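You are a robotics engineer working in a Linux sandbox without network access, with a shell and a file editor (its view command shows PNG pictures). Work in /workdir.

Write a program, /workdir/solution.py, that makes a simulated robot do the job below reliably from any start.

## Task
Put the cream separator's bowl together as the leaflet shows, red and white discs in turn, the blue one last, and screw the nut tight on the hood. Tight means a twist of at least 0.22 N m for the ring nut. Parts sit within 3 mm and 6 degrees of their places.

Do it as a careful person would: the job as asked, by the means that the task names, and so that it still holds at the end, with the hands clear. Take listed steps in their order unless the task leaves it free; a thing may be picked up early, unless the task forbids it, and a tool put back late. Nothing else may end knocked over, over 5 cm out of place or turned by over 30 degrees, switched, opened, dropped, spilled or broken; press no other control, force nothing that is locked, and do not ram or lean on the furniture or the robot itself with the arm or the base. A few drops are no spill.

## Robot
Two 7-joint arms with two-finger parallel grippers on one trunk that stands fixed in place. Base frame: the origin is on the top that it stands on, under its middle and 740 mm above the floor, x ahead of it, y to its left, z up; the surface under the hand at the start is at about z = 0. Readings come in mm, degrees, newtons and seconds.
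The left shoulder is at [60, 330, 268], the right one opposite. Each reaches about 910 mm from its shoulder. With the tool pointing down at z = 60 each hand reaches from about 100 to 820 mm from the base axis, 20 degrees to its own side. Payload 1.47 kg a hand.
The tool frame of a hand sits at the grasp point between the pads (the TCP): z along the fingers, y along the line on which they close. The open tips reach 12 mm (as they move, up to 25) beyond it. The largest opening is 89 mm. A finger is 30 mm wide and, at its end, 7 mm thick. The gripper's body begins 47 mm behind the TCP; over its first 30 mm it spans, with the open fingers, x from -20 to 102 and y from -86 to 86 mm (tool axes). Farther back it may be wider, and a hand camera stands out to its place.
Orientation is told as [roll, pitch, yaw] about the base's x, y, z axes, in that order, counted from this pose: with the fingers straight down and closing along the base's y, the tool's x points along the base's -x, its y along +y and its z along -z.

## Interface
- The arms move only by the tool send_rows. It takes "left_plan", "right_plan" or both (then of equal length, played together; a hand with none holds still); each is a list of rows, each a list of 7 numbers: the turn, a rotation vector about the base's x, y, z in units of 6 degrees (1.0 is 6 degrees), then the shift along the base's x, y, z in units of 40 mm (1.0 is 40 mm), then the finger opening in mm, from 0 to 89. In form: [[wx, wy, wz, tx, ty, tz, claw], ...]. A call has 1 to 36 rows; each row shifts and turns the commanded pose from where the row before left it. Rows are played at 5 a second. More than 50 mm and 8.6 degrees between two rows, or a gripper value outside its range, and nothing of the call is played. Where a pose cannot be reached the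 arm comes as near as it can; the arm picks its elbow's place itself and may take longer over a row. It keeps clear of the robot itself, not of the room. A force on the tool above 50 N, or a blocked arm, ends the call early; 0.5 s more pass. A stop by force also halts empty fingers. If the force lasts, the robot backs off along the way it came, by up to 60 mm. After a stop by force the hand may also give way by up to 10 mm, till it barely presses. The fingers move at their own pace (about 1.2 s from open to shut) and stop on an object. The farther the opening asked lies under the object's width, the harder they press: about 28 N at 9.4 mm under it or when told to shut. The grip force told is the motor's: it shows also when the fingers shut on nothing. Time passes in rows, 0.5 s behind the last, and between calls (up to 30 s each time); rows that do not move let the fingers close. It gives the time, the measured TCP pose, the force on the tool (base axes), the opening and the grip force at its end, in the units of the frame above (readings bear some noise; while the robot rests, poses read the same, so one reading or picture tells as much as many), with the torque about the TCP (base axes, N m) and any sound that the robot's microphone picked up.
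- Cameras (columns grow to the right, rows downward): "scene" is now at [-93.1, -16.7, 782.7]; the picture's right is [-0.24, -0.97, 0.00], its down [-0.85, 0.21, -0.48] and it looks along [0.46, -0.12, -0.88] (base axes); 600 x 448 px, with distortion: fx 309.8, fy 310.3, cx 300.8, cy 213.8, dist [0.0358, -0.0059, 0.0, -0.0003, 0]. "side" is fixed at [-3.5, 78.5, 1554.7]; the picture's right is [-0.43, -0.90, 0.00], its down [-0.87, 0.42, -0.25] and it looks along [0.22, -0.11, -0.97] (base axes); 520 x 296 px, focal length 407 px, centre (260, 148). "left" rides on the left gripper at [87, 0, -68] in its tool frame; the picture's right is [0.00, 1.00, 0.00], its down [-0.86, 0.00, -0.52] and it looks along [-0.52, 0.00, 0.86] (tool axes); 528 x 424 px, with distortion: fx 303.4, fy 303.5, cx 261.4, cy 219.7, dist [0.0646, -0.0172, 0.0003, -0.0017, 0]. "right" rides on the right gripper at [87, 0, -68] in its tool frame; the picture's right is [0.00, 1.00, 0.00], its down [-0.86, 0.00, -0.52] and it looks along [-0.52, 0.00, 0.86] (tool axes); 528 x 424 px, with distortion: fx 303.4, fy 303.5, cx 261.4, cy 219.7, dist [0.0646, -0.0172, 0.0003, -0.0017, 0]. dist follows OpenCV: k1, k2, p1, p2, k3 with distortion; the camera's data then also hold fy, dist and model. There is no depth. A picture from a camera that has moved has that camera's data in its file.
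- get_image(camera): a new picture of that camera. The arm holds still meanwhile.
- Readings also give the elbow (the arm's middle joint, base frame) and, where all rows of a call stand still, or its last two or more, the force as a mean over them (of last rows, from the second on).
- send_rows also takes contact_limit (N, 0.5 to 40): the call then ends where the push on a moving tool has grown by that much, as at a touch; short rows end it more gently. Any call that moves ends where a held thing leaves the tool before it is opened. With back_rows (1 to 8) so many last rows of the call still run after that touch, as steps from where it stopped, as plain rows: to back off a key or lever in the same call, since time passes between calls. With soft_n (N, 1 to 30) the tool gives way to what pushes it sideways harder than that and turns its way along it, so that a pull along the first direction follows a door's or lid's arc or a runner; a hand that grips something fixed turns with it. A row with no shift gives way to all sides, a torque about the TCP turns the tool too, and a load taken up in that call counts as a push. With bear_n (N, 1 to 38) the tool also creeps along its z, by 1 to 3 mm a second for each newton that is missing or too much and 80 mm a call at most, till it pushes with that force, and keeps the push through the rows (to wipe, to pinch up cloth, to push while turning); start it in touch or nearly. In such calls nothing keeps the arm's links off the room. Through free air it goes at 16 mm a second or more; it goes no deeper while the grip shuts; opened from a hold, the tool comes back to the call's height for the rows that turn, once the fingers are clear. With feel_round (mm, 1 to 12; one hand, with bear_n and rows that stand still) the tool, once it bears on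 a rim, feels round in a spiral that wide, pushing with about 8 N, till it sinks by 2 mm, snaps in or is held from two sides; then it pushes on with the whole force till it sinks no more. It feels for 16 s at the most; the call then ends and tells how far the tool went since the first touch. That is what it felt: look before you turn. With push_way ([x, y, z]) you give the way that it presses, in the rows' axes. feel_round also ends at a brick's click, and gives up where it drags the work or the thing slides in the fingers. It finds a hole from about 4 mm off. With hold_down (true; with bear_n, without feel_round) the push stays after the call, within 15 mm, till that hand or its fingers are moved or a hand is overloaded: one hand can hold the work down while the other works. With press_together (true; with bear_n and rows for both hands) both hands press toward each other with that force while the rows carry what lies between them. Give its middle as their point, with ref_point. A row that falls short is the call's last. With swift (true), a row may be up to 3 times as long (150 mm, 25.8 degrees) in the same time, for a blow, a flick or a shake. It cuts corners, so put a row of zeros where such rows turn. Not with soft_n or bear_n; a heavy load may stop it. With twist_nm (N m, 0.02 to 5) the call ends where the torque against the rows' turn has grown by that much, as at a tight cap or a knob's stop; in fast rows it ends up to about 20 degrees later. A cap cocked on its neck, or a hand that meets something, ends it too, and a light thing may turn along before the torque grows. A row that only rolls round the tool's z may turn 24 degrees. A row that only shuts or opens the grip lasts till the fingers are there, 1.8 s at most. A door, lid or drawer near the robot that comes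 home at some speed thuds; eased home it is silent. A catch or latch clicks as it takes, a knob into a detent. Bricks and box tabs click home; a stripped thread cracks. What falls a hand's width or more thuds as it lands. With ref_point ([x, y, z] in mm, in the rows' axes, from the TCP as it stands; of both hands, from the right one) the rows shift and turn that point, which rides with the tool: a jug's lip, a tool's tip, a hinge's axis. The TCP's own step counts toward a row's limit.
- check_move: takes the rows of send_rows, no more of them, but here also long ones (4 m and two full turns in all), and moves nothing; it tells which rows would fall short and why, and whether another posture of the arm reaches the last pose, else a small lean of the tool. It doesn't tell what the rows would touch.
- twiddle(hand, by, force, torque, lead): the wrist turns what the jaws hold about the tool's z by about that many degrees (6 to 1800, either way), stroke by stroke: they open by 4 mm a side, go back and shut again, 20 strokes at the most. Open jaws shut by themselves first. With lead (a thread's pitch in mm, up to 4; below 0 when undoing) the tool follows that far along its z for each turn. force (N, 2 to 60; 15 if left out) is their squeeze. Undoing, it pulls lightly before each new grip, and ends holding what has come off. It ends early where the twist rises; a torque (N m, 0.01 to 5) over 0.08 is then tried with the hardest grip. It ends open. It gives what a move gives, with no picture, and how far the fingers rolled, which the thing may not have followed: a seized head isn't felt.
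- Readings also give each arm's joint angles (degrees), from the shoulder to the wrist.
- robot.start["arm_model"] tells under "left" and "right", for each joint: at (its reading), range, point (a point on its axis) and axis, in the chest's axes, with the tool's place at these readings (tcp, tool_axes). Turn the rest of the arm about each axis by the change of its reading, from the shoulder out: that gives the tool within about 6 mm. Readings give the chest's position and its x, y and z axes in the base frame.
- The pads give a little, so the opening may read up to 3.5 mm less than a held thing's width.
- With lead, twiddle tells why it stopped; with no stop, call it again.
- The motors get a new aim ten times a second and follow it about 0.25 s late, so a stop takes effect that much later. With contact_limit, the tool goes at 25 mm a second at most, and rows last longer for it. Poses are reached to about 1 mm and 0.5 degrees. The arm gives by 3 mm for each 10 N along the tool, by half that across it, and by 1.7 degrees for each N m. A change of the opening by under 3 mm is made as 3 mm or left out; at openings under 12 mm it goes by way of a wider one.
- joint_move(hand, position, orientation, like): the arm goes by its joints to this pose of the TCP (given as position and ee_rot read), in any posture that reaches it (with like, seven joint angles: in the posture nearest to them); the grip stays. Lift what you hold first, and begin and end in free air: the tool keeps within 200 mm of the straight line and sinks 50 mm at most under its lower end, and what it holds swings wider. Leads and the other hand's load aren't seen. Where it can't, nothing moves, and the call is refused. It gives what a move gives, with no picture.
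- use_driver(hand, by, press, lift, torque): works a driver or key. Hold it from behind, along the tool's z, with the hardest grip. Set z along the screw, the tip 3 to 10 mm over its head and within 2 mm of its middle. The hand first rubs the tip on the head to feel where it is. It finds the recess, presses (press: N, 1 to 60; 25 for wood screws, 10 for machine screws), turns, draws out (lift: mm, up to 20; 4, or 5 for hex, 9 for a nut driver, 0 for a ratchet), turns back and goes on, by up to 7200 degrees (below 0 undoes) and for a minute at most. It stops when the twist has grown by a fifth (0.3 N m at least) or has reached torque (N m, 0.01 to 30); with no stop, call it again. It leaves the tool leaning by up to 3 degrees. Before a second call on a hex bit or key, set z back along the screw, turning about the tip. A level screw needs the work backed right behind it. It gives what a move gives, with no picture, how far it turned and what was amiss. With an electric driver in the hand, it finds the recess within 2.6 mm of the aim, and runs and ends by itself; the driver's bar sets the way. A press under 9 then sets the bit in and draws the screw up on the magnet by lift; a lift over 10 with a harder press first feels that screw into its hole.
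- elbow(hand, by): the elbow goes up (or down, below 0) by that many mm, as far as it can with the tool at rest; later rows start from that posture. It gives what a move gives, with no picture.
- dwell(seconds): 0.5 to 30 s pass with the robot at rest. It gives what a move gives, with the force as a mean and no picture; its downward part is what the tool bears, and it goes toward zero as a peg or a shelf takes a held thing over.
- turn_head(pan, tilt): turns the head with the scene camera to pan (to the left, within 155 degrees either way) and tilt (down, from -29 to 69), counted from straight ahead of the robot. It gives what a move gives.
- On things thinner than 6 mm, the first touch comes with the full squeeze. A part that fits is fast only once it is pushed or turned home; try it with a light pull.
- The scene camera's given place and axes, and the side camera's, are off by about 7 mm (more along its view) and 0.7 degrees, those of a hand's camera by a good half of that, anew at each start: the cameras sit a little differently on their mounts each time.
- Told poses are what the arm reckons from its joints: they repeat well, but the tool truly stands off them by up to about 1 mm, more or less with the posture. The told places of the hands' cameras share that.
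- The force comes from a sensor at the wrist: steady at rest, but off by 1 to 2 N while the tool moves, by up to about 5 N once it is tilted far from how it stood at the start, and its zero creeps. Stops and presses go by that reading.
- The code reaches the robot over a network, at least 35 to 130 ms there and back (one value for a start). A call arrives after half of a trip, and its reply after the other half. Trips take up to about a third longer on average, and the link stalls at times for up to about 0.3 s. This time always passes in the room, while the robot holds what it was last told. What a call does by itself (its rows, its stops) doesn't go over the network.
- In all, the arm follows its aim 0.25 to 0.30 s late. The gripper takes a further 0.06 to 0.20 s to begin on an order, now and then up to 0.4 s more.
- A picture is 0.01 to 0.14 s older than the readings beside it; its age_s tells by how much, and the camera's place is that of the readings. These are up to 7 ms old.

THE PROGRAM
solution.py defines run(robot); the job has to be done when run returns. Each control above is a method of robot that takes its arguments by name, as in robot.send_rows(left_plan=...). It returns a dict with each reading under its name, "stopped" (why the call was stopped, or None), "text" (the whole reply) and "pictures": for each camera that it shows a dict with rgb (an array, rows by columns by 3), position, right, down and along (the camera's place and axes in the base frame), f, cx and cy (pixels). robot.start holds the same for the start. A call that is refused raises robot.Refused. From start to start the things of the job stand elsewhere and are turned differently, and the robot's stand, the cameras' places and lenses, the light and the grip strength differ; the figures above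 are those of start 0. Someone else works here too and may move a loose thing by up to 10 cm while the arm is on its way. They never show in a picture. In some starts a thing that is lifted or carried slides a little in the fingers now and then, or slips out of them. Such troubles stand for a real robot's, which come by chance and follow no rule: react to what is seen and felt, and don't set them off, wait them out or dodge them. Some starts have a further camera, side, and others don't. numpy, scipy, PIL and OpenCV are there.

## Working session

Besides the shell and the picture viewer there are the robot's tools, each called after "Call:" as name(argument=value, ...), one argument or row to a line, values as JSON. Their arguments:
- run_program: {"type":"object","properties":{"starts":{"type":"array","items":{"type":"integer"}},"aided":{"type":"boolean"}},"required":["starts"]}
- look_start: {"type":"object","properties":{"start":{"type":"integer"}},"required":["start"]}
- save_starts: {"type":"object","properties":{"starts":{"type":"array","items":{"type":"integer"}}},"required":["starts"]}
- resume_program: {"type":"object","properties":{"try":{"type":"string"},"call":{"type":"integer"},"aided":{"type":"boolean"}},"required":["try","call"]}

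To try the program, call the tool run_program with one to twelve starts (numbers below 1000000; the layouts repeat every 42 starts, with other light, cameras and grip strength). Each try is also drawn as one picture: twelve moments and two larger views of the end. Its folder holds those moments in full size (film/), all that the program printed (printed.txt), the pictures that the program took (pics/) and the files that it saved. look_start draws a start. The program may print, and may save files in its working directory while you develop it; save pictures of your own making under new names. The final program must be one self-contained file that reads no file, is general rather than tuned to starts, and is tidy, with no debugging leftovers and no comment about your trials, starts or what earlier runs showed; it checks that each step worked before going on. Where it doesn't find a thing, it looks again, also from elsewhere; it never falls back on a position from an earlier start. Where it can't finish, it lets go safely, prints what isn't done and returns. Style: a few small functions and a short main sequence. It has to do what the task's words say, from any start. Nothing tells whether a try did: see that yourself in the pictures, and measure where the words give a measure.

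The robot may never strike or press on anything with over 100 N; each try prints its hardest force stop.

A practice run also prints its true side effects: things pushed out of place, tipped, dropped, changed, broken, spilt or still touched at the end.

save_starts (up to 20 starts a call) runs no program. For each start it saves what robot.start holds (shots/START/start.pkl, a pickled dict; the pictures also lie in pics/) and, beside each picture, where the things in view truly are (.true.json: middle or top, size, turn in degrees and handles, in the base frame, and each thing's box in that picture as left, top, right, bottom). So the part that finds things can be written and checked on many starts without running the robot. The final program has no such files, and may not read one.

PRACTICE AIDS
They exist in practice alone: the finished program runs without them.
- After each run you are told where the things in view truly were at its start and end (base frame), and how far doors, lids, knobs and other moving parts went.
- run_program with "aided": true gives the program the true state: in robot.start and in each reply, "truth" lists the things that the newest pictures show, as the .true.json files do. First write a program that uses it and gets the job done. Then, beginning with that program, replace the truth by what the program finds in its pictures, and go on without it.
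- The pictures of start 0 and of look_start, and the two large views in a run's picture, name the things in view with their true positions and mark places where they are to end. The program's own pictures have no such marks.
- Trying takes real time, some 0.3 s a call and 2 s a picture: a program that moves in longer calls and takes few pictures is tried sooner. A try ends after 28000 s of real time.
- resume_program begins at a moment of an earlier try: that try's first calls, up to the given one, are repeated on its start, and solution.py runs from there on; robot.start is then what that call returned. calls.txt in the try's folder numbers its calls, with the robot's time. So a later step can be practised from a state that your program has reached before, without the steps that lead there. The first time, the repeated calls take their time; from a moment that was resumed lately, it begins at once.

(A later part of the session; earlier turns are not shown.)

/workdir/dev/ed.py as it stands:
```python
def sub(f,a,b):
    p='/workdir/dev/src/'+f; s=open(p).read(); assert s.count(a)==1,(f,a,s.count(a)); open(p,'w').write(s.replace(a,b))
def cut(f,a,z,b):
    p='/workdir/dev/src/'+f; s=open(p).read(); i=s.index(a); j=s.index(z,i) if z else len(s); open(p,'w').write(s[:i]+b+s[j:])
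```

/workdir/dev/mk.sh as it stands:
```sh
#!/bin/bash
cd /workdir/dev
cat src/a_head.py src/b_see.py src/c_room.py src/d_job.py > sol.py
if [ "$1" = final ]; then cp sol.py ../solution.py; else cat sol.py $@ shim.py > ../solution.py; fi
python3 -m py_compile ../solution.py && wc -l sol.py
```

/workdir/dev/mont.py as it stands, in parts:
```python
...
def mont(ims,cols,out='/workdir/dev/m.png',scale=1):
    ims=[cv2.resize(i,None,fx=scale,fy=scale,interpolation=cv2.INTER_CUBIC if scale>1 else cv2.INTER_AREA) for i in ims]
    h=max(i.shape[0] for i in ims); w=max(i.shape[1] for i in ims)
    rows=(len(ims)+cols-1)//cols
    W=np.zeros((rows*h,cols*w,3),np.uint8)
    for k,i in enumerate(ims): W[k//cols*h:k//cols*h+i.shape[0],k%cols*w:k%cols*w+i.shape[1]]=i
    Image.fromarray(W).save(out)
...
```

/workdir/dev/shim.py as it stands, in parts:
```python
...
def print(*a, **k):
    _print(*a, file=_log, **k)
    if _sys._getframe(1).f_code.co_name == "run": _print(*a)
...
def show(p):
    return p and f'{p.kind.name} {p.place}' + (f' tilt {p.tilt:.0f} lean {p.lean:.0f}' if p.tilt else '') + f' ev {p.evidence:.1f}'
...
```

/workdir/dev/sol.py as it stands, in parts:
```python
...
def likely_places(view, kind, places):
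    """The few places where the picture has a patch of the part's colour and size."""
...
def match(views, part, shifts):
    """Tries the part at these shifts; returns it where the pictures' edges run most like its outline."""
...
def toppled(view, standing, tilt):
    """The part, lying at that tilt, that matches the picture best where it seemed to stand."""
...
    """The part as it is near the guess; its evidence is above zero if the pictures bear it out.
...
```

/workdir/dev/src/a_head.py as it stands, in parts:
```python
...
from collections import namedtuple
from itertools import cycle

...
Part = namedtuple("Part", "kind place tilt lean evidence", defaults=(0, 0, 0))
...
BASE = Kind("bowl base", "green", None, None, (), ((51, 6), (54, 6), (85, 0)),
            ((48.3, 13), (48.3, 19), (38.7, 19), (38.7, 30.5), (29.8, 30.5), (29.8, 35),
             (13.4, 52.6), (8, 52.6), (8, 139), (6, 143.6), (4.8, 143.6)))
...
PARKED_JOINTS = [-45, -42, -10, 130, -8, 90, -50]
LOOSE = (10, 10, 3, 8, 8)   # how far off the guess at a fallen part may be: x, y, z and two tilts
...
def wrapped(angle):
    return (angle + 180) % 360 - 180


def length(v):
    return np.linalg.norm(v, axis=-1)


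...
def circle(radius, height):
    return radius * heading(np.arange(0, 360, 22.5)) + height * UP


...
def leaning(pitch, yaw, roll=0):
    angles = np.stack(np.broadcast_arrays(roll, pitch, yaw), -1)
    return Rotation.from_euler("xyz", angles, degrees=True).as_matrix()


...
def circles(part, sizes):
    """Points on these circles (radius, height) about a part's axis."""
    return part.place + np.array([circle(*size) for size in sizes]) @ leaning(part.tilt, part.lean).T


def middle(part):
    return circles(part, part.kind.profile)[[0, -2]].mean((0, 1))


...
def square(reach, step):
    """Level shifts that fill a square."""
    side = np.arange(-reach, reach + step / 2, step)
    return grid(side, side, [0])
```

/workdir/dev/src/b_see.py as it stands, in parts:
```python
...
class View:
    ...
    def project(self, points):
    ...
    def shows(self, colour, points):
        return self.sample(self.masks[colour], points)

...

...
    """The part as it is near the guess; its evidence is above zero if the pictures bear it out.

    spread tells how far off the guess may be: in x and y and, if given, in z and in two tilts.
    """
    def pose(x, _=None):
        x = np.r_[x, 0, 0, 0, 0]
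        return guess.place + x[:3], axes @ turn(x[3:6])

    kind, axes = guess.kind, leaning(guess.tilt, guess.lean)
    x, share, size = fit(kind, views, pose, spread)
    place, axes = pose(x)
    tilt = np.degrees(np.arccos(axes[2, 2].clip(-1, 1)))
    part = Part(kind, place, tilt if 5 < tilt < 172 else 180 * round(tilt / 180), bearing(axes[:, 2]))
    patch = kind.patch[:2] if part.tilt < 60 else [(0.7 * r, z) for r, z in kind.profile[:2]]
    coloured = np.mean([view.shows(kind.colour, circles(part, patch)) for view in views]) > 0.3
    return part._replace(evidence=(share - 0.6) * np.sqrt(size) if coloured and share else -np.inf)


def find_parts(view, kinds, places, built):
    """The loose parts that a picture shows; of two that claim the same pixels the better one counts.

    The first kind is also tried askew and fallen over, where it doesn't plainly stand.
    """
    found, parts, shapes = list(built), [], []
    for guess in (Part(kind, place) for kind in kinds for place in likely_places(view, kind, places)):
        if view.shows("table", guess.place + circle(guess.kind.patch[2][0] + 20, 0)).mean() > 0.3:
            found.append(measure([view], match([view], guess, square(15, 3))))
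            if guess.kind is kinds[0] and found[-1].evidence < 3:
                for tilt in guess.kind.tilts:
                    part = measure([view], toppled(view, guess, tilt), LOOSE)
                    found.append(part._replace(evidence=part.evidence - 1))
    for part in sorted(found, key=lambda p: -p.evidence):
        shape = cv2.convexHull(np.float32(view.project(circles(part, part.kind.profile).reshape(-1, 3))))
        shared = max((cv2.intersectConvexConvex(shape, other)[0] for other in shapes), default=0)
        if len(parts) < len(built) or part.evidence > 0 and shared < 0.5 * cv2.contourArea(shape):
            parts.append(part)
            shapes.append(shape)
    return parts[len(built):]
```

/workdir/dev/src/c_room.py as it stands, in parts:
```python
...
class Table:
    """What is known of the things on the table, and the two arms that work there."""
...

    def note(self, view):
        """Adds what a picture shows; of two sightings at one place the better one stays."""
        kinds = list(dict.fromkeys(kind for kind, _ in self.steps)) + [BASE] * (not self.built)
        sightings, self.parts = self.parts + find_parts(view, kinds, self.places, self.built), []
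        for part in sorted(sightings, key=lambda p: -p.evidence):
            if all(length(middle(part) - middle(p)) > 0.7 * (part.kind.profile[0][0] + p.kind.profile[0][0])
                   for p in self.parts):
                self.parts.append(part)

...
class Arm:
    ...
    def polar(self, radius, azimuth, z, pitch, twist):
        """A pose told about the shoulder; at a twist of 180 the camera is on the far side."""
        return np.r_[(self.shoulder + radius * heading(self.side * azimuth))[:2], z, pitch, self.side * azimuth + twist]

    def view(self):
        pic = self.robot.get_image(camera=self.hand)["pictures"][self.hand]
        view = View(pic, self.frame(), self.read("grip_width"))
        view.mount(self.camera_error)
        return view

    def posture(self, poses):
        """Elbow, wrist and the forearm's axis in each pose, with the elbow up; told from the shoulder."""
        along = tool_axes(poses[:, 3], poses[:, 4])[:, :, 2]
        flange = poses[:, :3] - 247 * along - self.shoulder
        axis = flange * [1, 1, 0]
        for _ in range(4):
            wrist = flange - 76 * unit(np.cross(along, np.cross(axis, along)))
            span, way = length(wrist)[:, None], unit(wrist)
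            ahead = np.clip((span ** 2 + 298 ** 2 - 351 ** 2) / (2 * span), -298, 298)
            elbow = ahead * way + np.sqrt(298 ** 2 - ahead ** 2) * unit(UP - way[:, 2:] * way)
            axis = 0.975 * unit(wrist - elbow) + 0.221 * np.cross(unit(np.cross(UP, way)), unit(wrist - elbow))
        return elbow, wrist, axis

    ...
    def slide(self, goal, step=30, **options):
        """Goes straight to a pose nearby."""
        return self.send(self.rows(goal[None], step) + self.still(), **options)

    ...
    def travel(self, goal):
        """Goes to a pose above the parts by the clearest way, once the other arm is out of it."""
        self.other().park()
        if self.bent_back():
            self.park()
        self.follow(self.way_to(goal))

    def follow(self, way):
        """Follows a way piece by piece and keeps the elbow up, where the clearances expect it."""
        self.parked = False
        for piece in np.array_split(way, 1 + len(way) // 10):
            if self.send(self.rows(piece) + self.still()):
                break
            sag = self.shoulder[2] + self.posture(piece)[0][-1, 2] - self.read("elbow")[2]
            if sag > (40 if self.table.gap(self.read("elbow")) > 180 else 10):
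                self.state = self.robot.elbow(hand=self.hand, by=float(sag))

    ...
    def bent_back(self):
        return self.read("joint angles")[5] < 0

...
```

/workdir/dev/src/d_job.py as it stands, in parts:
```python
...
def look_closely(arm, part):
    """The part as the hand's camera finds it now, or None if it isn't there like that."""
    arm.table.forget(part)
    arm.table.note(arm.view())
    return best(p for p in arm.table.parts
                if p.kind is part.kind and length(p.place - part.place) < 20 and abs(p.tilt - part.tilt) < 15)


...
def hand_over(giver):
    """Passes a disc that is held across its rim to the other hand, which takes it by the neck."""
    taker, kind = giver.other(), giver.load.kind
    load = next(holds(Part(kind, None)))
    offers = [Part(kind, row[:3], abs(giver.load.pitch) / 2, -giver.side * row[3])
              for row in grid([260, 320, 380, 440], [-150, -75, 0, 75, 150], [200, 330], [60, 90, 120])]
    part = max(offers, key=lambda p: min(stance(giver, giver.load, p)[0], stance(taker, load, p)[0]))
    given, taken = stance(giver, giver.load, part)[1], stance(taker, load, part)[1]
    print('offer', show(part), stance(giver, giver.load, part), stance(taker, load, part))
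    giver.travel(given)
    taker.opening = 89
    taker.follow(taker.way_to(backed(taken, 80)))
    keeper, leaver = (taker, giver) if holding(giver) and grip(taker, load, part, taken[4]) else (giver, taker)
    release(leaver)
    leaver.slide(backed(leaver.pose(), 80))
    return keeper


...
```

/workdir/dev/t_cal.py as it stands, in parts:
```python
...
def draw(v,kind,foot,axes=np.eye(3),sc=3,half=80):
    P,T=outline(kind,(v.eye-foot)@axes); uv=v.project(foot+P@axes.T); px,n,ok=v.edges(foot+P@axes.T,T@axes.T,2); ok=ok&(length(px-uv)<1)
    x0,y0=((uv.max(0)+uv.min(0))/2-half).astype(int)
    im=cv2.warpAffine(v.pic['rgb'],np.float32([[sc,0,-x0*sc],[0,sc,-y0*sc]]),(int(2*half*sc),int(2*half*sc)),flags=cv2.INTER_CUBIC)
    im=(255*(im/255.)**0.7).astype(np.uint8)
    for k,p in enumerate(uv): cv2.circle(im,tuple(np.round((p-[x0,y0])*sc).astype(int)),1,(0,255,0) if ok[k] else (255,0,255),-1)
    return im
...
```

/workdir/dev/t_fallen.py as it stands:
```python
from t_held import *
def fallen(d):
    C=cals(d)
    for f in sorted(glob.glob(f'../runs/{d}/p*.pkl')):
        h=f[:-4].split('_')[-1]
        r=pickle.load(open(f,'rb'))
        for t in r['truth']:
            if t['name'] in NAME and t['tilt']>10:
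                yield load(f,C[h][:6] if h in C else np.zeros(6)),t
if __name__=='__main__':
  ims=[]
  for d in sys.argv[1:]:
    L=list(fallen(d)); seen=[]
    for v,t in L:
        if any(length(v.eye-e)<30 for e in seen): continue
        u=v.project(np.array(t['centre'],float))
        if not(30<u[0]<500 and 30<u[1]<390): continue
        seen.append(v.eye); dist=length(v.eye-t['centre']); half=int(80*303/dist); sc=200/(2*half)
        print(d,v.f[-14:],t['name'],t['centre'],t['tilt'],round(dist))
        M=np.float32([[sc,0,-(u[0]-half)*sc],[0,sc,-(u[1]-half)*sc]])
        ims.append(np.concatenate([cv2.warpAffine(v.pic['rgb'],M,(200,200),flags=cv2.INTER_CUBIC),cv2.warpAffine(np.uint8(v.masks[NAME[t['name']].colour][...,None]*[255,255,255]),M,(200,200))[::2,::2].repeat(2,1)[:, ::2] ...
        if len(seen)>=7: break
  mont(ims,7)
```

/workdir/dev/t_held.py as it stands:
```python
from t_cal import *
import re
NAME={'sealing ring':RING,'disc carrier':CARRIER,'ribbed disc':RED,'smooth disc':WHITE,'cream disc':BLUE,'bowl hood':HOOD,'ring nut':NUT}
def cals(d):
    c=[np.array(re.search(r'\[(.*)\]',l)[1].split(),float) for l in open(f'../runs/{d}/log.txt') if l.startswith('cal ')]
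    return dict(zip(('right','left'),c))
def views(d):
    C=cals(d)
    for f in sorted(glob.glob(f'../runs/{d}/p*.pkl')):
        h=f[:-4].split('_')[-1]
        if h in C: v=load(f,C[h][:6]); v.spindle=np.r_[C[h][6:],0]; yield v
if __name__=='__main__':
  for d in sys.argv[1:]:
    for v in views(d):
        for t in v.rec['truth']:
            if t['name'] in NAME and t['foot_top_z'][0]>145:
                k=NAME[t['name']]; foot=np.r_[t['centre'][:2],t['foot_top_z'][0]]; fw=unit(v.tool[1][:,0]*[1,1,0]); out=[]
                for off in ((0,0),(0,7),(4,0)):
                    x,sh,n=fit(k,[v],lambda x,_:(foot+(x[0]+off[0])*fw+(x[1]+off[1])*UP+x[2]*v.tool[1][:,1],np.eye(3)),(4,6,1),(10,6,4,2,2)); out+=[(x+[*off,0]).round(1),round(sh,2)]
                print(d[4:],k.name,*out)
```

```bash
cd /workdir/dev && W=220 ./lg 016_start0 | sed -n '/^TEST sees white disc \[429/,$p' | sed -E 's/ F \[[^]]*\]//' | tail -22; echo; W=230 ./lg 016_start7 | sed -n '/^TEST sees disc carrier \[428.1/,/^TEST blue/p' | grep -E 'TEST|^plan|^seen|^last|^set|let_go>view|look_closely|grip>|lift|STOP|reach' | head -40; W=200 ./lg 016_start7 | tail -12| sed -E 's/ F \[[^]]*\]//'
```

```text
[458] pick>grip>view p109 [('smooth disc', [418, 134, 13], 180, 0)]
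last look white disc [417.2 134.2 27.] tilt 180 lean -101 ev 3.9
[459] pick>grip>slide t1024 r [417.2 134.7 30.6] [0.4 -0.2 -128.5] w 88.7 J [65 38 -14 99 12 45 -6] E [165 -136 468] 
[460] pick>grip>set_fingers t1025 r [417.2 134.7 30.8] [0.4 -0.2 -128.5] w 70.9 J [65 38 -14 99 12 45 -6] E [165 -137 468] 
[461] pick>lift>slide t1026 r [416.7 134.4 38.4] [-0.3 0. -128.5] w 70.9 J [64 37 -14 99 12 45 -7] E [165 -141 472] 
[462] pick>lift>slide t1029 r [417.9 134.7 169.5] [0.2 -0.5 -128.4] w 70.9 J [65 26 -15 92 7 63 -4] E [147 -177 508] 
offer white disc [260. 0. 330.] tilt 90 lean 90 ev 0.0 (np.float64(30.20289859855657), array([260. , -3.8, 330.4, 90. , 270.])) (np.float64(30.27129468136456), array([260. , 46.3, 330. , 90. , 90.]))
[463] hand_over>travel>follow t1034 r [341.7 75.4 382.3] [0. 40.9 -110.8] w 70.9 J [73 -25 -18 132 5 32 -19] E [52 -412 554] 
[464] hand_over>travel>follow t1037 r [259.8 -4. 331.] [-177.3 90. 92.8] w 70.9 J [104 -86 -73 177 2 -11 -74] E [177 -602 303] 
[465] hand_over>travel>follow t1039 r [260.4 -3.7 330.8] [-131.1 90. 138.9] w 70.9 J [110 -30 -91 163 -78 -57 7] E [160 -452 521] 
[466] hand_over>follow t1042 l [323. 373.7 339.7] [-0.4 47.4 134.5] w 88.3 J [-31 -56 -12 153 38 79 -90] E [-130 227 473] 
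[467] hand_over>follow t1045 l [259.3 161.3 330.] [85.4 89.5 175.6] w 88.3 J [0 -48 -25 171 65 94 -123] E [-128 351 498] 
[468] hand_over>grip>slide t1048 l [260. 110.5 330.2] [-98.9 89.7 -9.1] w 50.4 J [6 -51 -14 173 79 87 -123] E [-132 361 493] 
[469] hand_over>grip>view p110 [('ribbed disc', [278, 112, 13], 0, 0)]
last look white disc [260.4 0.7 330.7] tilt 90 lean 91 ev 3.5
[470] hand_over>grip>slide t1051 l [260.8 46.8 331.] [44.5 89.8 134.6] w 50.4 J [15 -49 0 172 98 77 -124] E [-119 378 501] 
[471] hand_over>grip>set_fingers t1053 l [260.5 46.9 330.9] [24.1 90. 114.7] w 30.8 J [15 -49 0 173 99 77 -124] E [-122 379 499] 
[472] hand_over>release>set_fingers t1054 r [260.7 -3.8 331.] [81.4 89.8 -8.6] w 88.7 J [110 -30 -91 163 -78 -57 7] E [159 -452 521] 
[473] hand_over>slide t1056 r [259.6 -118.3 330.6] [-134.6 89.8 135.4] w 88.7 J [81 -28 -90 162 -109 -67 25] E [90 -475 526] 
set down [149.9 100.4 46.2 0. 111.4] [-299, 22, 14, -240, -359, -212, -418, -451, -388, -486, -272, -329, 10, -270, 31, 7, 30, 31, 28, -523, 31, 30, -3, -11, -3]
[474] travel>park>follow t1059 r [334.5 -388.7 341.3] [0. 42.9 -139.9] w 88.7 J [3 -28 -39 128 -154 -64 96] E [-41 -369 545] 
[475] travel>park>follow t1062 r [173.9 -575.1 349.4] [0. 0.1 174.9] w 88.7 J [-94 -12 24 109 -175 -82 113] E [82 -317 565] 

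TEST sees disc carrier [428.1 231.9 34.8] tilt 105 lean 57 ev 3.7
plan disc carrier [428.1 231.9 34.8] tilt 105 lean 57 ev 3.7 [(5, 'left', 80, 237), (-20, 'left', 63, 237), (-21, 'left', -45, 57)]
[210] pick>look_closely>view p051 [('disc carrier', [456, 279, 22], 106, -23)]
seen None
TEST sees disc carrier [431.9 242.5 34.6] tilt 106 lean 57 ev 3.7
plan disc carrier [431.9 242.5 34.6] tilt 106 lean 57 ev 3.7 [(5, 'left', 80, 237), (-21, 'left', 63, 237), (-22, 'left', -45, 57)]
[240] pick>look_closely>view p059 [('disc carrier', [456, 279, 22], 106, -23)]
seen None
TEST sees disc carrier [428.2 231.8 34.6] tilt 105 lean 57 ev 3.4
plan disc carrier [428.2 231.8 34.6] tilt 105 lean 57 ev 3.4 [(5, 'left', 80, 237), (-20, 'left', 63, 237), (-21, 'left', -45, 57)]
[267] pick>look_closely>view p067 [('disc carrier', [456, 279, 22], 106, -23)]
seen None
TEST sees disc carrier [435.1 244.1 32.] tilt 105 lean 58 ev 3.7
plan disc carrier [435.1 244.1 32.] tilt 105 lean 58 ev 3.7 [(5, 'left', 80, 238), (-21, 'left', -45, 58), (-24, 'left', 63, 238)]
[295] pick>look_closely>view p075 [('disc carrier', [456, 279, 22], 106, -23)]
seen None
TEST blue disc
[463] travel>follow t988 l [482.4 175.5 299.6] [-0.3 85.4 160.] w 88.7 J [-33 -55 60 161 166 39 -124] E [-103 171 459] 
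[464] travel>follow t989 l [482.9 174.9 300.2] [0. 85.3 160.3] w 88.7 J [-8 -36 30 159 174 34 -158] E [-69 286 533] 
[465] follow t992 l [279.7 249.5 439.9] [-0.1 57.2 -167.2] w 88.7 J [14 -52 27 129 156 -61 -124] E [-141 354 486] 
[466] follow t994 l [261.9 256.1 439.9] [0.1 25.8 -130.1] w 88.7 J [-6 -27 31 106 169 -90 -108] E [-31 294 549] 
[467] follow t996 l [436.2 193.3 300.7] [-0.2 0. -100.2] w 88.7 J [-8 17 36 86 170 -80 -71] E [191 316 535] 
[468] travel>park>follow t998 l [371.2 455.6 324.3] [0.1 0.2 -137.3] w 88.7 J [-93 5 76 100 175 -79 -154] E [109 370 559] 
[469] travel>park>follow t1000 l [212.9 566.8 345.1] [-0.2 0.2 -167.9] w 88.7 J [-136 44 123 112 144 -95 -175] E [-40 488 500] left hand out of reach, approached as far as the arm can:
[470] travel>park t1005 l [173.8 574.3 349.9] [-0.1 0. -174.8] w 88.7 J [-47 -42 -11 131 -8 90 -51] E [-53 222 521] 
[471] travel>follow t1007 l [306.7 340.2 320.4] [0.1 0.1 158.1] w 88.7 J [-29 -49 16 139 12 89 -40] E [-98 226 498] 
[472] travel>follow t1010 l [366.8 72.6 299.5] [0.1 -0.1 140.] w 88.7 J [-25 -28 53 120 23 79 -20] E [-23 245 541] 
[473] park>follow t1012 l [307.2 341.4 320.6] [-0.1 -0.2 157.9] w 88.7 J [-29 -49 17 139 12 89 -40] E [-96 226 499] 
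[474] park>follow t1014 l [174.5 575.1 349.8] [0. 0.1 -174.7] w 88.7 J [-47 -42 -12 131 -8 90 -50] E [-55 224 521] 
```

```bash
cd /workdir/dev && cat > t_f4.py <<'E'
from t_fallen import *
ims=[]
for d,ps in (('016_start7',('p051','p059')),):
    for v,t in fallen(d):
        if not any(p in v.f for p in ps): continue
        k=NAME[t['name']]
        g=Part(k,np.array([431.9,242.5,34.6]),106,57); m=measure([v],match([v],g,square(15,3)),LOOSE); print(m[1:])
        ims.append(draw(v,k,m.place,leaning(m.tilt,m.lean),sc=2,half=100)); ims.append(np.uint8(v.masks['white'][...,None]*[255,255,255]))
        for q in likely_places(v,k,np.r_[t['centre'][:2],0]+square(90,5)):
            g=toppled(v,Part(k,q),106); m=measure([v],g,LOOSE)
            print(v.f,t['centre'],q,middle(g),g.lean,round(g.evidence,2),middle(m),round(m.tilt),round(m.lean),m.evidence)
mont(ims,4,scale=.7)
E
python3 t_f4.py; cat > x_jm.py <<'E'


def run(robot):
    table = Table(robot); arm = table.arms[1]
    for g in [arm.polar(270,65,350,0,240), arm.polar(400,65,400,0,240), arm.polar(400,40,450,30,180), arm.polar(450,30,500,60,180), arm.polar(300,65,450,0,180)]:
        try:
            robot.joint_move(hand='right', position=g[:3].tolist(), orientation=[0,float(g[3]),float(wrapped(g[4]))], like=PARKED_JOINTS); print('ok', g); break
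        except robot.Refused as e: print(g, e)
E
./mk.sh x_jm.py; tail -3 ../runs/016_start0/calls.txt | cut -c1-200
```

```text
(array([431.96, 241.45,  31.79]), np.float64(106.5677308241741), np.float64(57.575676330388305), np.float64(2.6919911113333495))
../runs/016_start7/p051_left.pkl [456.0, 279.0, 22.0] [413.5 231.5   0. ] [437.31 194.75  23.78] 192 0.21 [436.21 190.69  22.65] 106 -169 -inf
(array([431.85, 241.14,  33.08]), np.float64(108.55037774120886), np.float64(57.39219569566403), np.float64(1.8666666666666671))
../runs/016_start7/p059_left.pkl [456.0, 279.0, 22.0] [396. 229.   0.] [417.54 190.74  23.78] 288 0.16 [417.44 193.18  25.93] 103 -73 -5.558226115499477
905 sol.py
473 1055.5 s send_rows
474 1059.2 s send_rows
475 1061.8 s send_rows
```

View /workdir/dev/m.png

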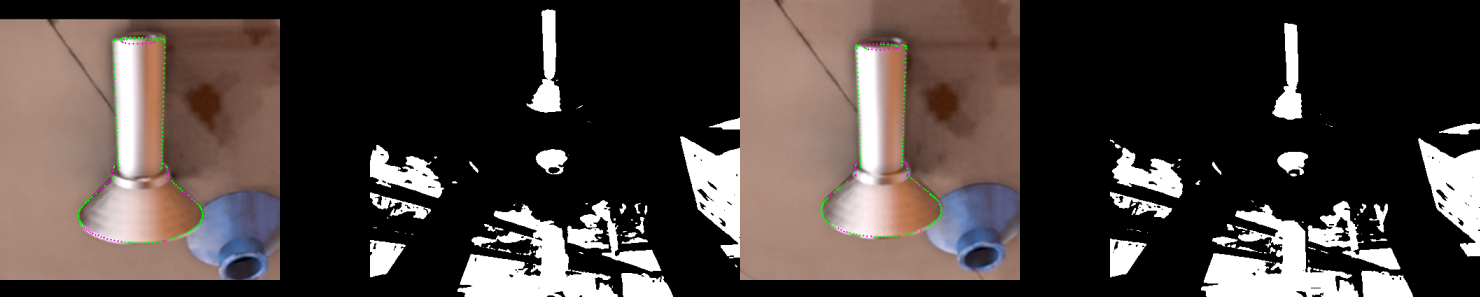

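Call:
resume_program(
  try="016_start0",
  call=475,
  aided=true,
)

```text
start 0: the program ran to its end; ended at 1069 s after 1 calls; force stops 0; side effects: bowl hood on the floor; bowl disc4 is still touched; picture: runs/017_start0/film.png
truly, at the start (base frame, mm): sealing ring middle [162.0, -162.0, 4.0], turned -108.0 degrees; disc carrier middle [448.0, -25.0, 42.0], turned -82.0 degrees; ribbed disc middle [222.0, -6.0, 13.0], turned -114.0 degrees; smooth disc middle [135.0, -455.0, 13.0], turned 30.0 degrees; ribbed disc middle [286.0, -374.0, 13.0], turned 72.0 degrees; smooth disc middle [421.0, 179.0, 13.0], turned 148.0 degrees; ribbed disc middle [278.0, 112.0, 13.0], turned -128.0 degrees; smooth disc middle [315.0, -539.0, 13.0], turned -64.0 degrees; cream disc middle [585.0, 213.0, 18.0], turned -146.0 degrees; bowl hood middle [434.0, -313.0, 52.0], turned 82.0 degrees; ring nut middle [503.0, -178.0, 8.0], turned 122.0 degrees; separator leaflet middle [648.0, -210.0, 133.0], turned -88.0 degrees
truly, at the end (base frame, mm): sealing ring middle [162.0, -162.0, 4.0], turned -108.0 degrees; disc carrier middle [429.0, -301.0, 42.0], turned -74.0 degrees; ribbed disc middle [222.0, -6.0, 13.0], turned -114.0 degrees; smooth disc middle [135.0, -455.0, 13.0], turned 30.0 degrees; ribbed disc middle [286.0, -374.0, 13.0], turned 72.0 degrees; smooth disc middle [261.0, 14.0, 331.0], turned -180.0 degrees; ribbed disc middle [278.0, 112.0, 13.0], turned -128.0 degrees; smooth disc middle [315.0, -539.0, 13.0], turned -64.0 degrees; cream disc middle [351.0, -60.0, 18.0], turned 26.0 degrees; bowl hood middle [320.0, 353.0, -696.0], turned -108.0 degrees; ring nut middle [391.0, 60.0, 8.0], turned 105.0 degrees
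ok [ 174.1 -574.7  350.     0.   175. ]
```

```bash
cd /workdir/dev && cat > /tmp/e.py <<'E'
import sys; sys.path.insert(0,'/workdir/dev')
from ed import *
cut('b_see.py','def find_parts',None,'''def refind(view, guess):
    """The part near the guess; unless it stands on the table, its height and tilt are measured too."""
    return measure([view], match([view], guess, square(15, 3)), LOOSE if guess.place[2] else LOOSE[:2])


def candidates(view, kinds, places):
    """What the picture may show. The first kind is also tried fallen over, where it doesn't plainly stand."""
    for guess in (Part(kind, place) for kind in kinds for place in likely_places(view, kind, places)):
        if view.shows("table", guess.place + circle(guess.kind.patch[2][0] + 20, 0)).mean() > 0.4:
            standing = refind(view, guess)
            yield standing
            if guess.kind is kinds[0] and standing.evidence < 3:
                for tilt in guess.kind.tilts:
                    yield measure([view], toppled(view, guess, tilt), LOOSE)


def sort_out(view, found, built):
    """The loose parts among those found; of two that claim the same pixels the better one counts."""
    def shape(part):
        return cv2.convexHull(np.float32(view.project(circles(part, part.kind.profile).reshape(-1, 3))))

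    parts = []
    for part in sorted((p._replace(evidence=p.evidence - bool(p.place[2])) for p in found), key=lambda p: -p.evidence):
        if part.evidence > 0 and all(cv2.intersectConvexConvex(shape(part), shape(other))[0]
                                     < 0.5 * cv2.contourArea(shape(part)) for other in built + parts):
            parts.append(part._replace(evidence=part.evidence * min(1, 450 / length(part.place - view.eye))))
    return parts


''')
sub('b_see.py','def measure(views, guess, spread=(10, 10)):','def measure(views, guess, spread):')
cut('c_room.py','    def note(','        for part in sorted(sightings','''    def note(self, view, *expected):
        """Adds what a picture shows; of two sightings at one place the better one stays."""
        kinds = list(dict.fromkeys(kind for kind, _ in self.steps)) + [BASE] * (not self.built)
        found = [*candidates(view, kinds, self.places), *(refind(view, part) for part in expected)]
        sightings, self.parts = self.parts + sort_out(view, found, self.built), []
''')
sub('d_job.py','''    arm.table.note(arm.view())
    return best''','''    arm.table.note(arm.view(), part)
    return best''')
sub('c_room.py','''            if self.bent_back():
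                self.state = self.robot.joint_move(hand=self.hand, position=goal[:3].tolist(), like=PARKED_JOINTS,
                                                   orientation=[0, 0, float(wrapped(goal[4]))])
''','''            for _ in range(4):
                with suppress(self.robot.Refused):
                    if self.bent_back():
                        self.state = self.robot.joint_move(hand=self.hand, position=goal[:3].tolist(), like=PARKED_JOINTS,
                                                           orientation=[0, 0, float(wrapped(goal[4]))])
''')
sub('a_head.py','from itertools','from contextlib import suppress\nfrom itertools')
sub('d_job.py','''    giver.travel(given)
''','''    giver.travel(giver.polar(280, -15, 260, 0, 180 - 45 * giver.side))
    giver.travel(given)
''')
sub('c_room.py','1 + len(way) // 10','1 + len(way) // 8')
E
python3 /tmp/e.py; ./mk.sh; cat > sm <<'E'
#!/bin/bash
# sm RUN... : short summary of the unusual events
for r in "$@"; do echo "== $r: $(grep -c '^plan' ../runs/$r/log.txt) plans"; W=${W:-190} ./lg $r 'Not done|thud|left the tool|seen None|last look.*(-inf|ev -[1-9])|^rests False|^on spindle|^offer|^set down|put_on>lower t|out of reach|blocked|force|park t|plan.*(tilt|\[\]$)|grip>slide.*STOP|lift>slide.*STOP|Traceback' | sed -E 's/ F \[[^]]*\]//; s/ J \[[^]]*\] E \[[^]]*\]//' | grep -v 'grip>slide.* 4[45][.0-9]* .*STOP' | head -${N:-14}; done
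E
chmod +x sm
```

```text
917 sol.py
```

Call:
run_program(
  starts=[1,3,4,5,6,7,12,14],
  aided=true,
)

```text
start 1: the program ran to its end; ended at 803 s after 350 calls; force stops 0; side effects: none; picture: runs/018_start1/film.png
truly, at the start (base frame, mm): sealing ring middle [205.0, 17.0, 4.0], turned -38.0 degrees; disc carrier middle [350.0, 20.0, 42.0], turned -7.0 degrees; ribbed disc middle [312.0, 177.0, 13.0], turned 85.0 degrees; smooth disc middle [465.0, -314.0, 13.0], turned -103.0 degrees; ribbed disc middle [451.0, 15.0, 13.0], turned -73.0 degrees; smooth disc middle [556.0, 266.0, 13.0], turned 110.0 degrees; ribbed disc middle [292.0, 319.0, 13.0], turned 130.0 degrees; smooth disc middle [286.0, -259.0, 13.0], turned 31.0 degrees; cream disc middle [455.0, 361.0, 18.0], turned -95.0 degrees; bowl hood middle [278.0, -466.0, 52.0], turned -52.0 degrees; ring nut middle [99.0, -178.0, 8.0], turned 96.0 degrees; separator leaflet middle [643.0, -90.0, 133.0], turned -87.0 degrees
truly, at the end (base frame, mm): sealing ring middle [331.0, -100.0, 24.0], turned -25.0 degrees; disc carrier middle [330.0, -100.0, 76.0], turned -18.0 degrees; ribbed disc middle [331.0, -101.0, 71.0], turned 51.0 degrees; smooth disc middle [331.0, -100.0, 95.0], turned -65.0 degrees; ribbed disc middle [331.0, -100.0, 55.0], turned -93.0 degrees; smooth disc middle [331.0, -100.0, 79.0], turned 59.0 degrees; ribbed disc middle [331.0, -100.0, 87.0], turned 76.0 degrees; smooth disc middle [330.0, -100.0, 63.0], turned 44.0 degrees; cream disc middle [330.0, -101.0, 107.0], turned -163.0 degrees; bowl hood middle [330.0, -100.0, 80.0], turned 25.0 degrees; ring nut middle [330.0, -100.0, 140.0], turned -32.0 degrees

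start 3: the program ran to its end; ended at 785 s after 356 calls; force stops 0; side effects: none; picture: runs/018_start3/film.png
truly, at the start (base frame, mm): sealing ring middle [141.0, 94.0, 4.0], turned 52.0 degrees; disc carrier middle [249.0, -84.0, 42.0], turned 72.0 degrees; ribbed disc middle [443.0, 506.0, 13.0], turned -174.0 degrees; smooth disc middle [389.0, 51.0, 13.0], turned 141.0 degrees; ribbed disc middle [366.0, -269.0, 13.0], turned 2.0 degrees; smooth disc middle [270.0, 513.0, 13.0], turned -112.0 degrees; ribbed disc middle [235.0, 364.0, 13.0], turned 49.0 degrees; smooth disc middle [270.0, -229.0, 13.0], turned 106.0 degrees; cream disc middle [391.0, 388.0, 18.0], turned 99.0 degrees; bowl hood middle [387.0, -96.0, 52.0], turned -175.0 degrees; ring nut middle [158.0, -217.0, 8.0], turned -114.0 degrees; separator leaflet middle [578.0, 78.0, 133.0], turned -96.0 degrees
truly, at the end (base frame, mm): sealing ring middle [280.0, 50.0, 24.0], turned 6.0 degrees; disc carrier middle [280.0, 50.0, 76.0], turned 99.0 degrees; ribbed disc middle [280.0, 49.0, 71.0], turned 109.0 degrees; smooth disc middle [280.0, 50.0, 63.0], turned 121.0 degrees; ribbed disc middle [280.0, 49.0, 55.0], turned 53.0 degrees; smooth disc middle [280.0, 49.0, 79.0], turned 155.0 degrees; ribbed disc middle [280.0, 49.0, 87.0], turned -6.0 degrees; smooth disc middle [280.0, 49.0, 95.0], turned 124.0 degrees; cream disc middle [280.0, 50.0, 107.0], turned -17.0 degrees; bowl hood middle [279.0, 50.0, 80.0], turned -151.0 degrees; ring nut middle [280.0, 50.0, 140.0], turned 93.0 degrees

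start 4: the program ran to its end; ended at 727 s after 321 calls; force stops 0; side effects: none; picture: runs/018_start4/film.png
truly, at the start (base frame, mm): sealing ring middle [140.0, -230.0, 4.0], turned 27.0 degrees; disc carrier middle [428.0, -79.0, 42.0], turned -167.0 degrees; ribbed disc middle [198.0, -19.0, 13.0], turned 136.0 degrees; smooth disc middle [449.0, -356.0, 13.0], turned -48.0 degrees; ribbed disc middle [695.0, -243.0, 13.0], turned 13.0 degrees; smooth disc middle [102.0, -76.0, 13.0], turned -41.0 degrees; ribbed disc middle [56.0, 106.0, 13.0], turned -61.0 degrees; smooth disc middle [781.0, -446.0, 13.0], turned -116.0 degrees; cream disc middle [247.0, 172.0, 18.0], turned 0.0 degrees; bowl hood middle [551.0, -208.0, 52.0], turned 25.0 degrees; ring nut middle [372.0, -316.0, 8.0], turned 68.0 degrees; separator leaflet middle [571.0, 43.0, 133.0], turned -49.0 degrees
truly, at the end (base frame, mm): sealing ring middle [375.0, -191.0, 24.0], turned 127.0 degrees; disc carrier middle [374.0, -190.0, 76.0], turned -177.0 degrees; ribbed disc middle [374.0, -191.0, 55.0], turned 96.0 degrees; smooth disc middle [375.0, -191.0, 79.0], turned -20.0 degrees; ribbed disc middle [375.0, -190.0, 87.0], turned 98.0 degrees; smooth disc middle [375.0, -191.0, 63.0], turned -1.0 degrees; ribbed disc middle [375.0, -191.0, 71.0], turned -29.0 degrees; smooth disc middle [375.0, -190.0, 95.0], turned -93.0 degrees; cream disc middle [374.0, -191.0, 107.0], turned -46.0 degrees; bowl hood middle [375.0, -191.0, 80.0], turned 35.0 degrees; ring nut middle [375.0, -191.0, 140.0], turned 49.0 degrees

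start 5: the program ran to its end; ended at 843 s after 385 calls; force stops 0; side effects: none; picture: runs/018_start5/film.png
truly, at the start (base frame, mm): sealing ring middle [233.0, 78.0, 4.0], turned -106.0 degrees; disc carrier middle [467.0, -78.0, 42.0], turned -17.0 degrees; ribbed disc middle [196.0, -48.0, 13.0], turned 4.0 degrees; smooth disc middle [220.0, -457.0, 13.0], turned -87.0 degrees; ribbed disc middle [281.0, -287.0, 13.0], turned 2.0 degrees; smooth disc middle [385.0, 44.0, 13.0], turned 162.0 degrees; ribbed disc middle [347.0, 252.0, 13.0], turned -85.0 degrees; smooth disc middle [381.0, -435.0, 13.0], turned -77.0 degrees; cream disc middle [476.0, 280.0, 18.0], turned -10.0 degrees; bowl hood middle [547.0, -352.0, 52.0], turned -129.0 degrees; ring nut middle [416.0, -186.0, 8.0], turned -32.0 degrees; separator leaflet middle [645.0, -46.0, 133.0], turned -85.0 degrees
truly, at the end (base frame, mm): sealing ring middle [330.0, -100.0, 24.0], turned -161.0 degrees; disc carrier middle [331.0, -100.0, 76.0], turned -8.0 degrees; ribbed disc middle [331.0, -100.0, 71.0], turned -20.0 degrees; smooth disc middle [331.0, -99.0, 95.0], turned -8.0 degrees; smooth disc middle [330.0, -100.0, 63.0], turned 145.0 degrees; ribbed disc middle [330.0, -100.0, 87.0], turned -128.0 degrees; smooth disc middle [331.0, -101.0, 79.0], turned -19.0 degrees; cream disc middle [330.0, -100.0, 107.0], turned -60.0 degrees; bowl hood middle [330.0, -100.0, 80.0], turned -91.0 degrees; ring nut middle [330.0, -100.0, 140.0], turned -79.0 degrees
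Not done: the ring nut doesn't go on.

start 6: the program ran to its end; ended at 960 s after 422 calls; force stops 0; side effects: none; picture: runs/018_start6/film.png
truly, at the start (base frame, mm): sealing ring middle [203.0, 257.0, 4.0], turned -15.0 degrees; disc carrier middle [434.0, 229.0, 42.0], turned -17.0 degrees; ribbed disc middle [209.0, 401.0, 13.0], turned 45.0 degrees; smooth disc middle [404.0, -100.0, 13.0], turned -38.0 degrees; ribbed disc middle [248.0, -337.0, 13.0], turned 120.0 degrees; smooth disc middle [450.0, 365.0, 13.0], turned -156.0 degrees; ribbed disc middle [305.0, 523.0, 13.0], turned -121.0 degrees; smooth disc middle [537.0, -232.0, 13.0], turned -35.0 degrees; cream disc middle [678.0, 406.0, 18.0], turned -67.0 degrees; bowl hood middle [401.0, -220.0, 52.0], turned 87.0 degrees; ring nut middle [442.0, 70.0, 8.0], turned -57.0 degrees; separator leaflet middle [646.0, 56.0, 133.0], turned -85.0 degrees
truly, at the end (base frame, mm): sealing ring middle [329.0, 100.0, 24.0], turned -39.0 degrees; disc carrier middle [330.0, 100.0, 76.0], turned -43.0 degrees; ribbed disc middle [330.0, 100.0, 71.0], turned -21.0 degrees; smooth disc middle [330.0, 100.0, 79.0], turned -44.0 degrees; ribbed disc middle [330.0, 100.0, 87.0], turned -180.0 degrees; smooth disc middle [330.0, 100.0, 63.0], turned 159.0 degrees; ribbed disc middle [330.0, 100.0, 55.0], turned 166.0 degrees; smooth disc middle [330.0, 100.0, 95.0], turned 22.0 degrees; cream disc middle [330.0, 100.0, 107.0], turned 115.0 degrees; bowl hood middle [330.0, 99.0, 80.0], turned 130.0 degrees; ring nut middle [330.0, 100.0, 140.0], turned -95.0 degrees

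start 7: the program ran to its end; ended at 974 s after 507 calls; force stops 0; side effects: none; picture: runs/018_start7/film.png
truly, at the start (base frame, mm): sealing ring middle [270.0, -55.0, 4.0], turned 77.0 degrees; disc carrier middle [210.0, -182.0, 42.0], turned -2.0 degrees; ribbed disc middle [140.0, -28.0, 13.0], turned -12.0 degrees; smooth disc middle [218.0, -315.0, 13.0], turned 72.0 degrees; ribbed disc middle [493.0, -507.0, 13.0], turned 175.0 degrees; smooth disc middle [328.0, 85.0, 13.0], turned -92.0 degrees; ribbed disc middle [203.0, 144.0, 13.0], turned -145.0 degrees; smooth disc middle [357.0, -670.0, 13.0], turned 150.0 degrees; cream disc middle [466.0, 166.0, 18.0], turned 87.0 degrees; bowl hood middle [426.0, -75.0, 52.0], turned 44.0 degrees; ring nut middle [359.0, -359.0, 8.0], turned -107.0 degrees
truly, at the end (base frame, mm): sealing ring middle [330.0, -200.0, 24.0], turned 100.0 degrees; disc carrier middle [330.0, -201.0, 76.0], turned 8.0 degrees; ribbed disc middle [329.0, -201.0, 55.0], turned -32.0 degrees; smooth disc middle [329.0, -200.0, 63.0], turned 73.0 degrees; ribbed disc middle [330.0, -200.0, 87.0], turned -143.0 degrees; smooth disc middle [330.0, -201.0, 79.0], turned -112.0 degrees; ribbed disc middle [330.0, -201.0, 71.0], turned 167.0 degrees; smooth disc middle [330.0, -200.0, 95.0], turned -135.0 degrees; cream disc middle [330.0, -201.0, 107.0], turned 46.0 degrees; bowl hood middle [330.0, -200.0, 80.0], turned 35.0 degrees; ring nut middle [330.0, -200.0, 140.0], turned -173.0 degrees
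Not done: the ring nut doesn't go on.

start 12: the program ran to its end; ended at 656 s after 408 calls; force stops 0; side effects: none; picture: runs/018_start12/film.png
truly, at the start (base frame, mm): sealing ring middle [194.0, -184.0, 4.0], turned -18.0 degrees; disc carrier middle [317.0, -48.0, 42.0], turned 85.0 degrees; ribbed disc middle [128.0, -62.0, 13.0], turned 127.0 degrees; smooth disc middle [549.0, -464.0, 13.0], turned 54.0 degrees; ribbed disc middle [697.0, -276.0, 13.0], turned 24.0 degrees; smooth disc middle [124.0, 187.0, 13.0], turned 133.0 degrees; ribbed disc middle [277.0, 68.0, 13.0], turned 53.0 degrees; smooth disc middle [828.0, -452.0, 13.0], turned 66.0 degrees; cream disc middle [309.0, 187.0, 18.0], turned 30.0 degrees; bowl hood middle [467.0, -299.0, 52.0], turned -40.0 degrees; ring nut middle [342.0, -326.0, 8.0], turned 146.0 degrees; separator leaflet middle [557.0, 33.0, 133.0], turned -50.0 degrees
truly, at the end (base frame, mm): sealing ring middle [375.0, -191.0, 24.0], turned -126.0 degrees; disc carrier middle [375.0, -191.0, 76.0], turned 61.0 degrees; ribbed disc middle [376.0, -191.0, 71.0], turned 135.0 degrees; smooth disc middle [375.0, -191.0, 63.0], turned 96.0 degrees; ribbed disc middle [376.0, -190.0, 87.0], turned 44.0 degrees; smooth disc middle [375.0, -191.0, 79.0], turned 153.0 degrees; ribbed disc middle [376.0, -191.0, 55.0], turned 47.0 degrees; smooth disc middle [375.0, -190.0, 95.0], turned 49.0 degrees; cream disc middle [309.0, 187.0, 18.0], turned 30.0 degrees; bowl hood middle [467.0, -299.0, 52.0], turned -40.0 degrees; ring nut middle [342.0, -326.0, 8.0], turned 146.0 degrees; separator leaflet middle [557.0, 33.0, 133.0], turned -50.0 degrees
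Not done: the blue disc doesn't go on.

start 14: the program ran to its end; ended at 785 s after 376 calls; force stops 0; side effects: none; picture: runs/018_start14/film.png
truly, at the start (base frame, mm): sealing ring middle [279.0, -296.0, 4.0], turned 24.0 degrees; disc carrier middle [470.0, -141.0, 42.0], turned -101.0 degrees; ribbed disc middle [201.0, 128.0, 13.0], turned 1.0 degrees; smooth disc middle [429.0, -312.0, 13.0], turned 130.0 degrees; ribbed disc middle [445.0, -510.0, 13.0], turned -66.0 degrees; smooth disc middle [284.0, -121.0, 13.0], turned 38.0 degrees; ribbed disc middle [7.0, 157.0, 13.0], turned -37.0 degrees; smooth disc middle [745.0, -439.0, 13.0], turned -27.0 degrees; cream disc middle [106.0, -92.0, 18.0], turned -170.0 degrees; bowl hood middle [571.0, -345.0, 52.0], turned -66.0 degrees; ring nut middle [352.0, -35.0, 8.0], turned 131.0 degrees; separator leaflet middle [579.0, 17.0, 133.0], turned -51.0 degrees
truly, at the end (base frame, mm): sealing ring middle [374.0, -191.0, 24.0], turned 115.0 degrees; disc carrier middle [375.0, -191.0, 76.0], turned -101.0 degrees; ribbed disc middle [375.0, -190.0, 71.0], turned -49.0 degrees; smooth disc middle [374.0, -191.0, 79.0], turned -149.0 degrees; ribbed disc middle [375.0, -191.0, 55.0], turned -13.0 degrees; smooth disc middle [375.0, -191.0, 63.0], turned 61.0 degrees; ribbed disc middle [375.0, -191.0, 87.0], turned 152.0 degrees; smooth disc middle [375.0, -191.0, 95.0], turned 6.0 degrees; cream disc middle [374.0, -191.0, 107.0], turned -145.0 degrees; bowl hood middle [375.0, -192.0, 80.0], turned -40.0 degrees; ring nut middle [375.0, -191.0, 140.0], turned 21.0 degrees
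```

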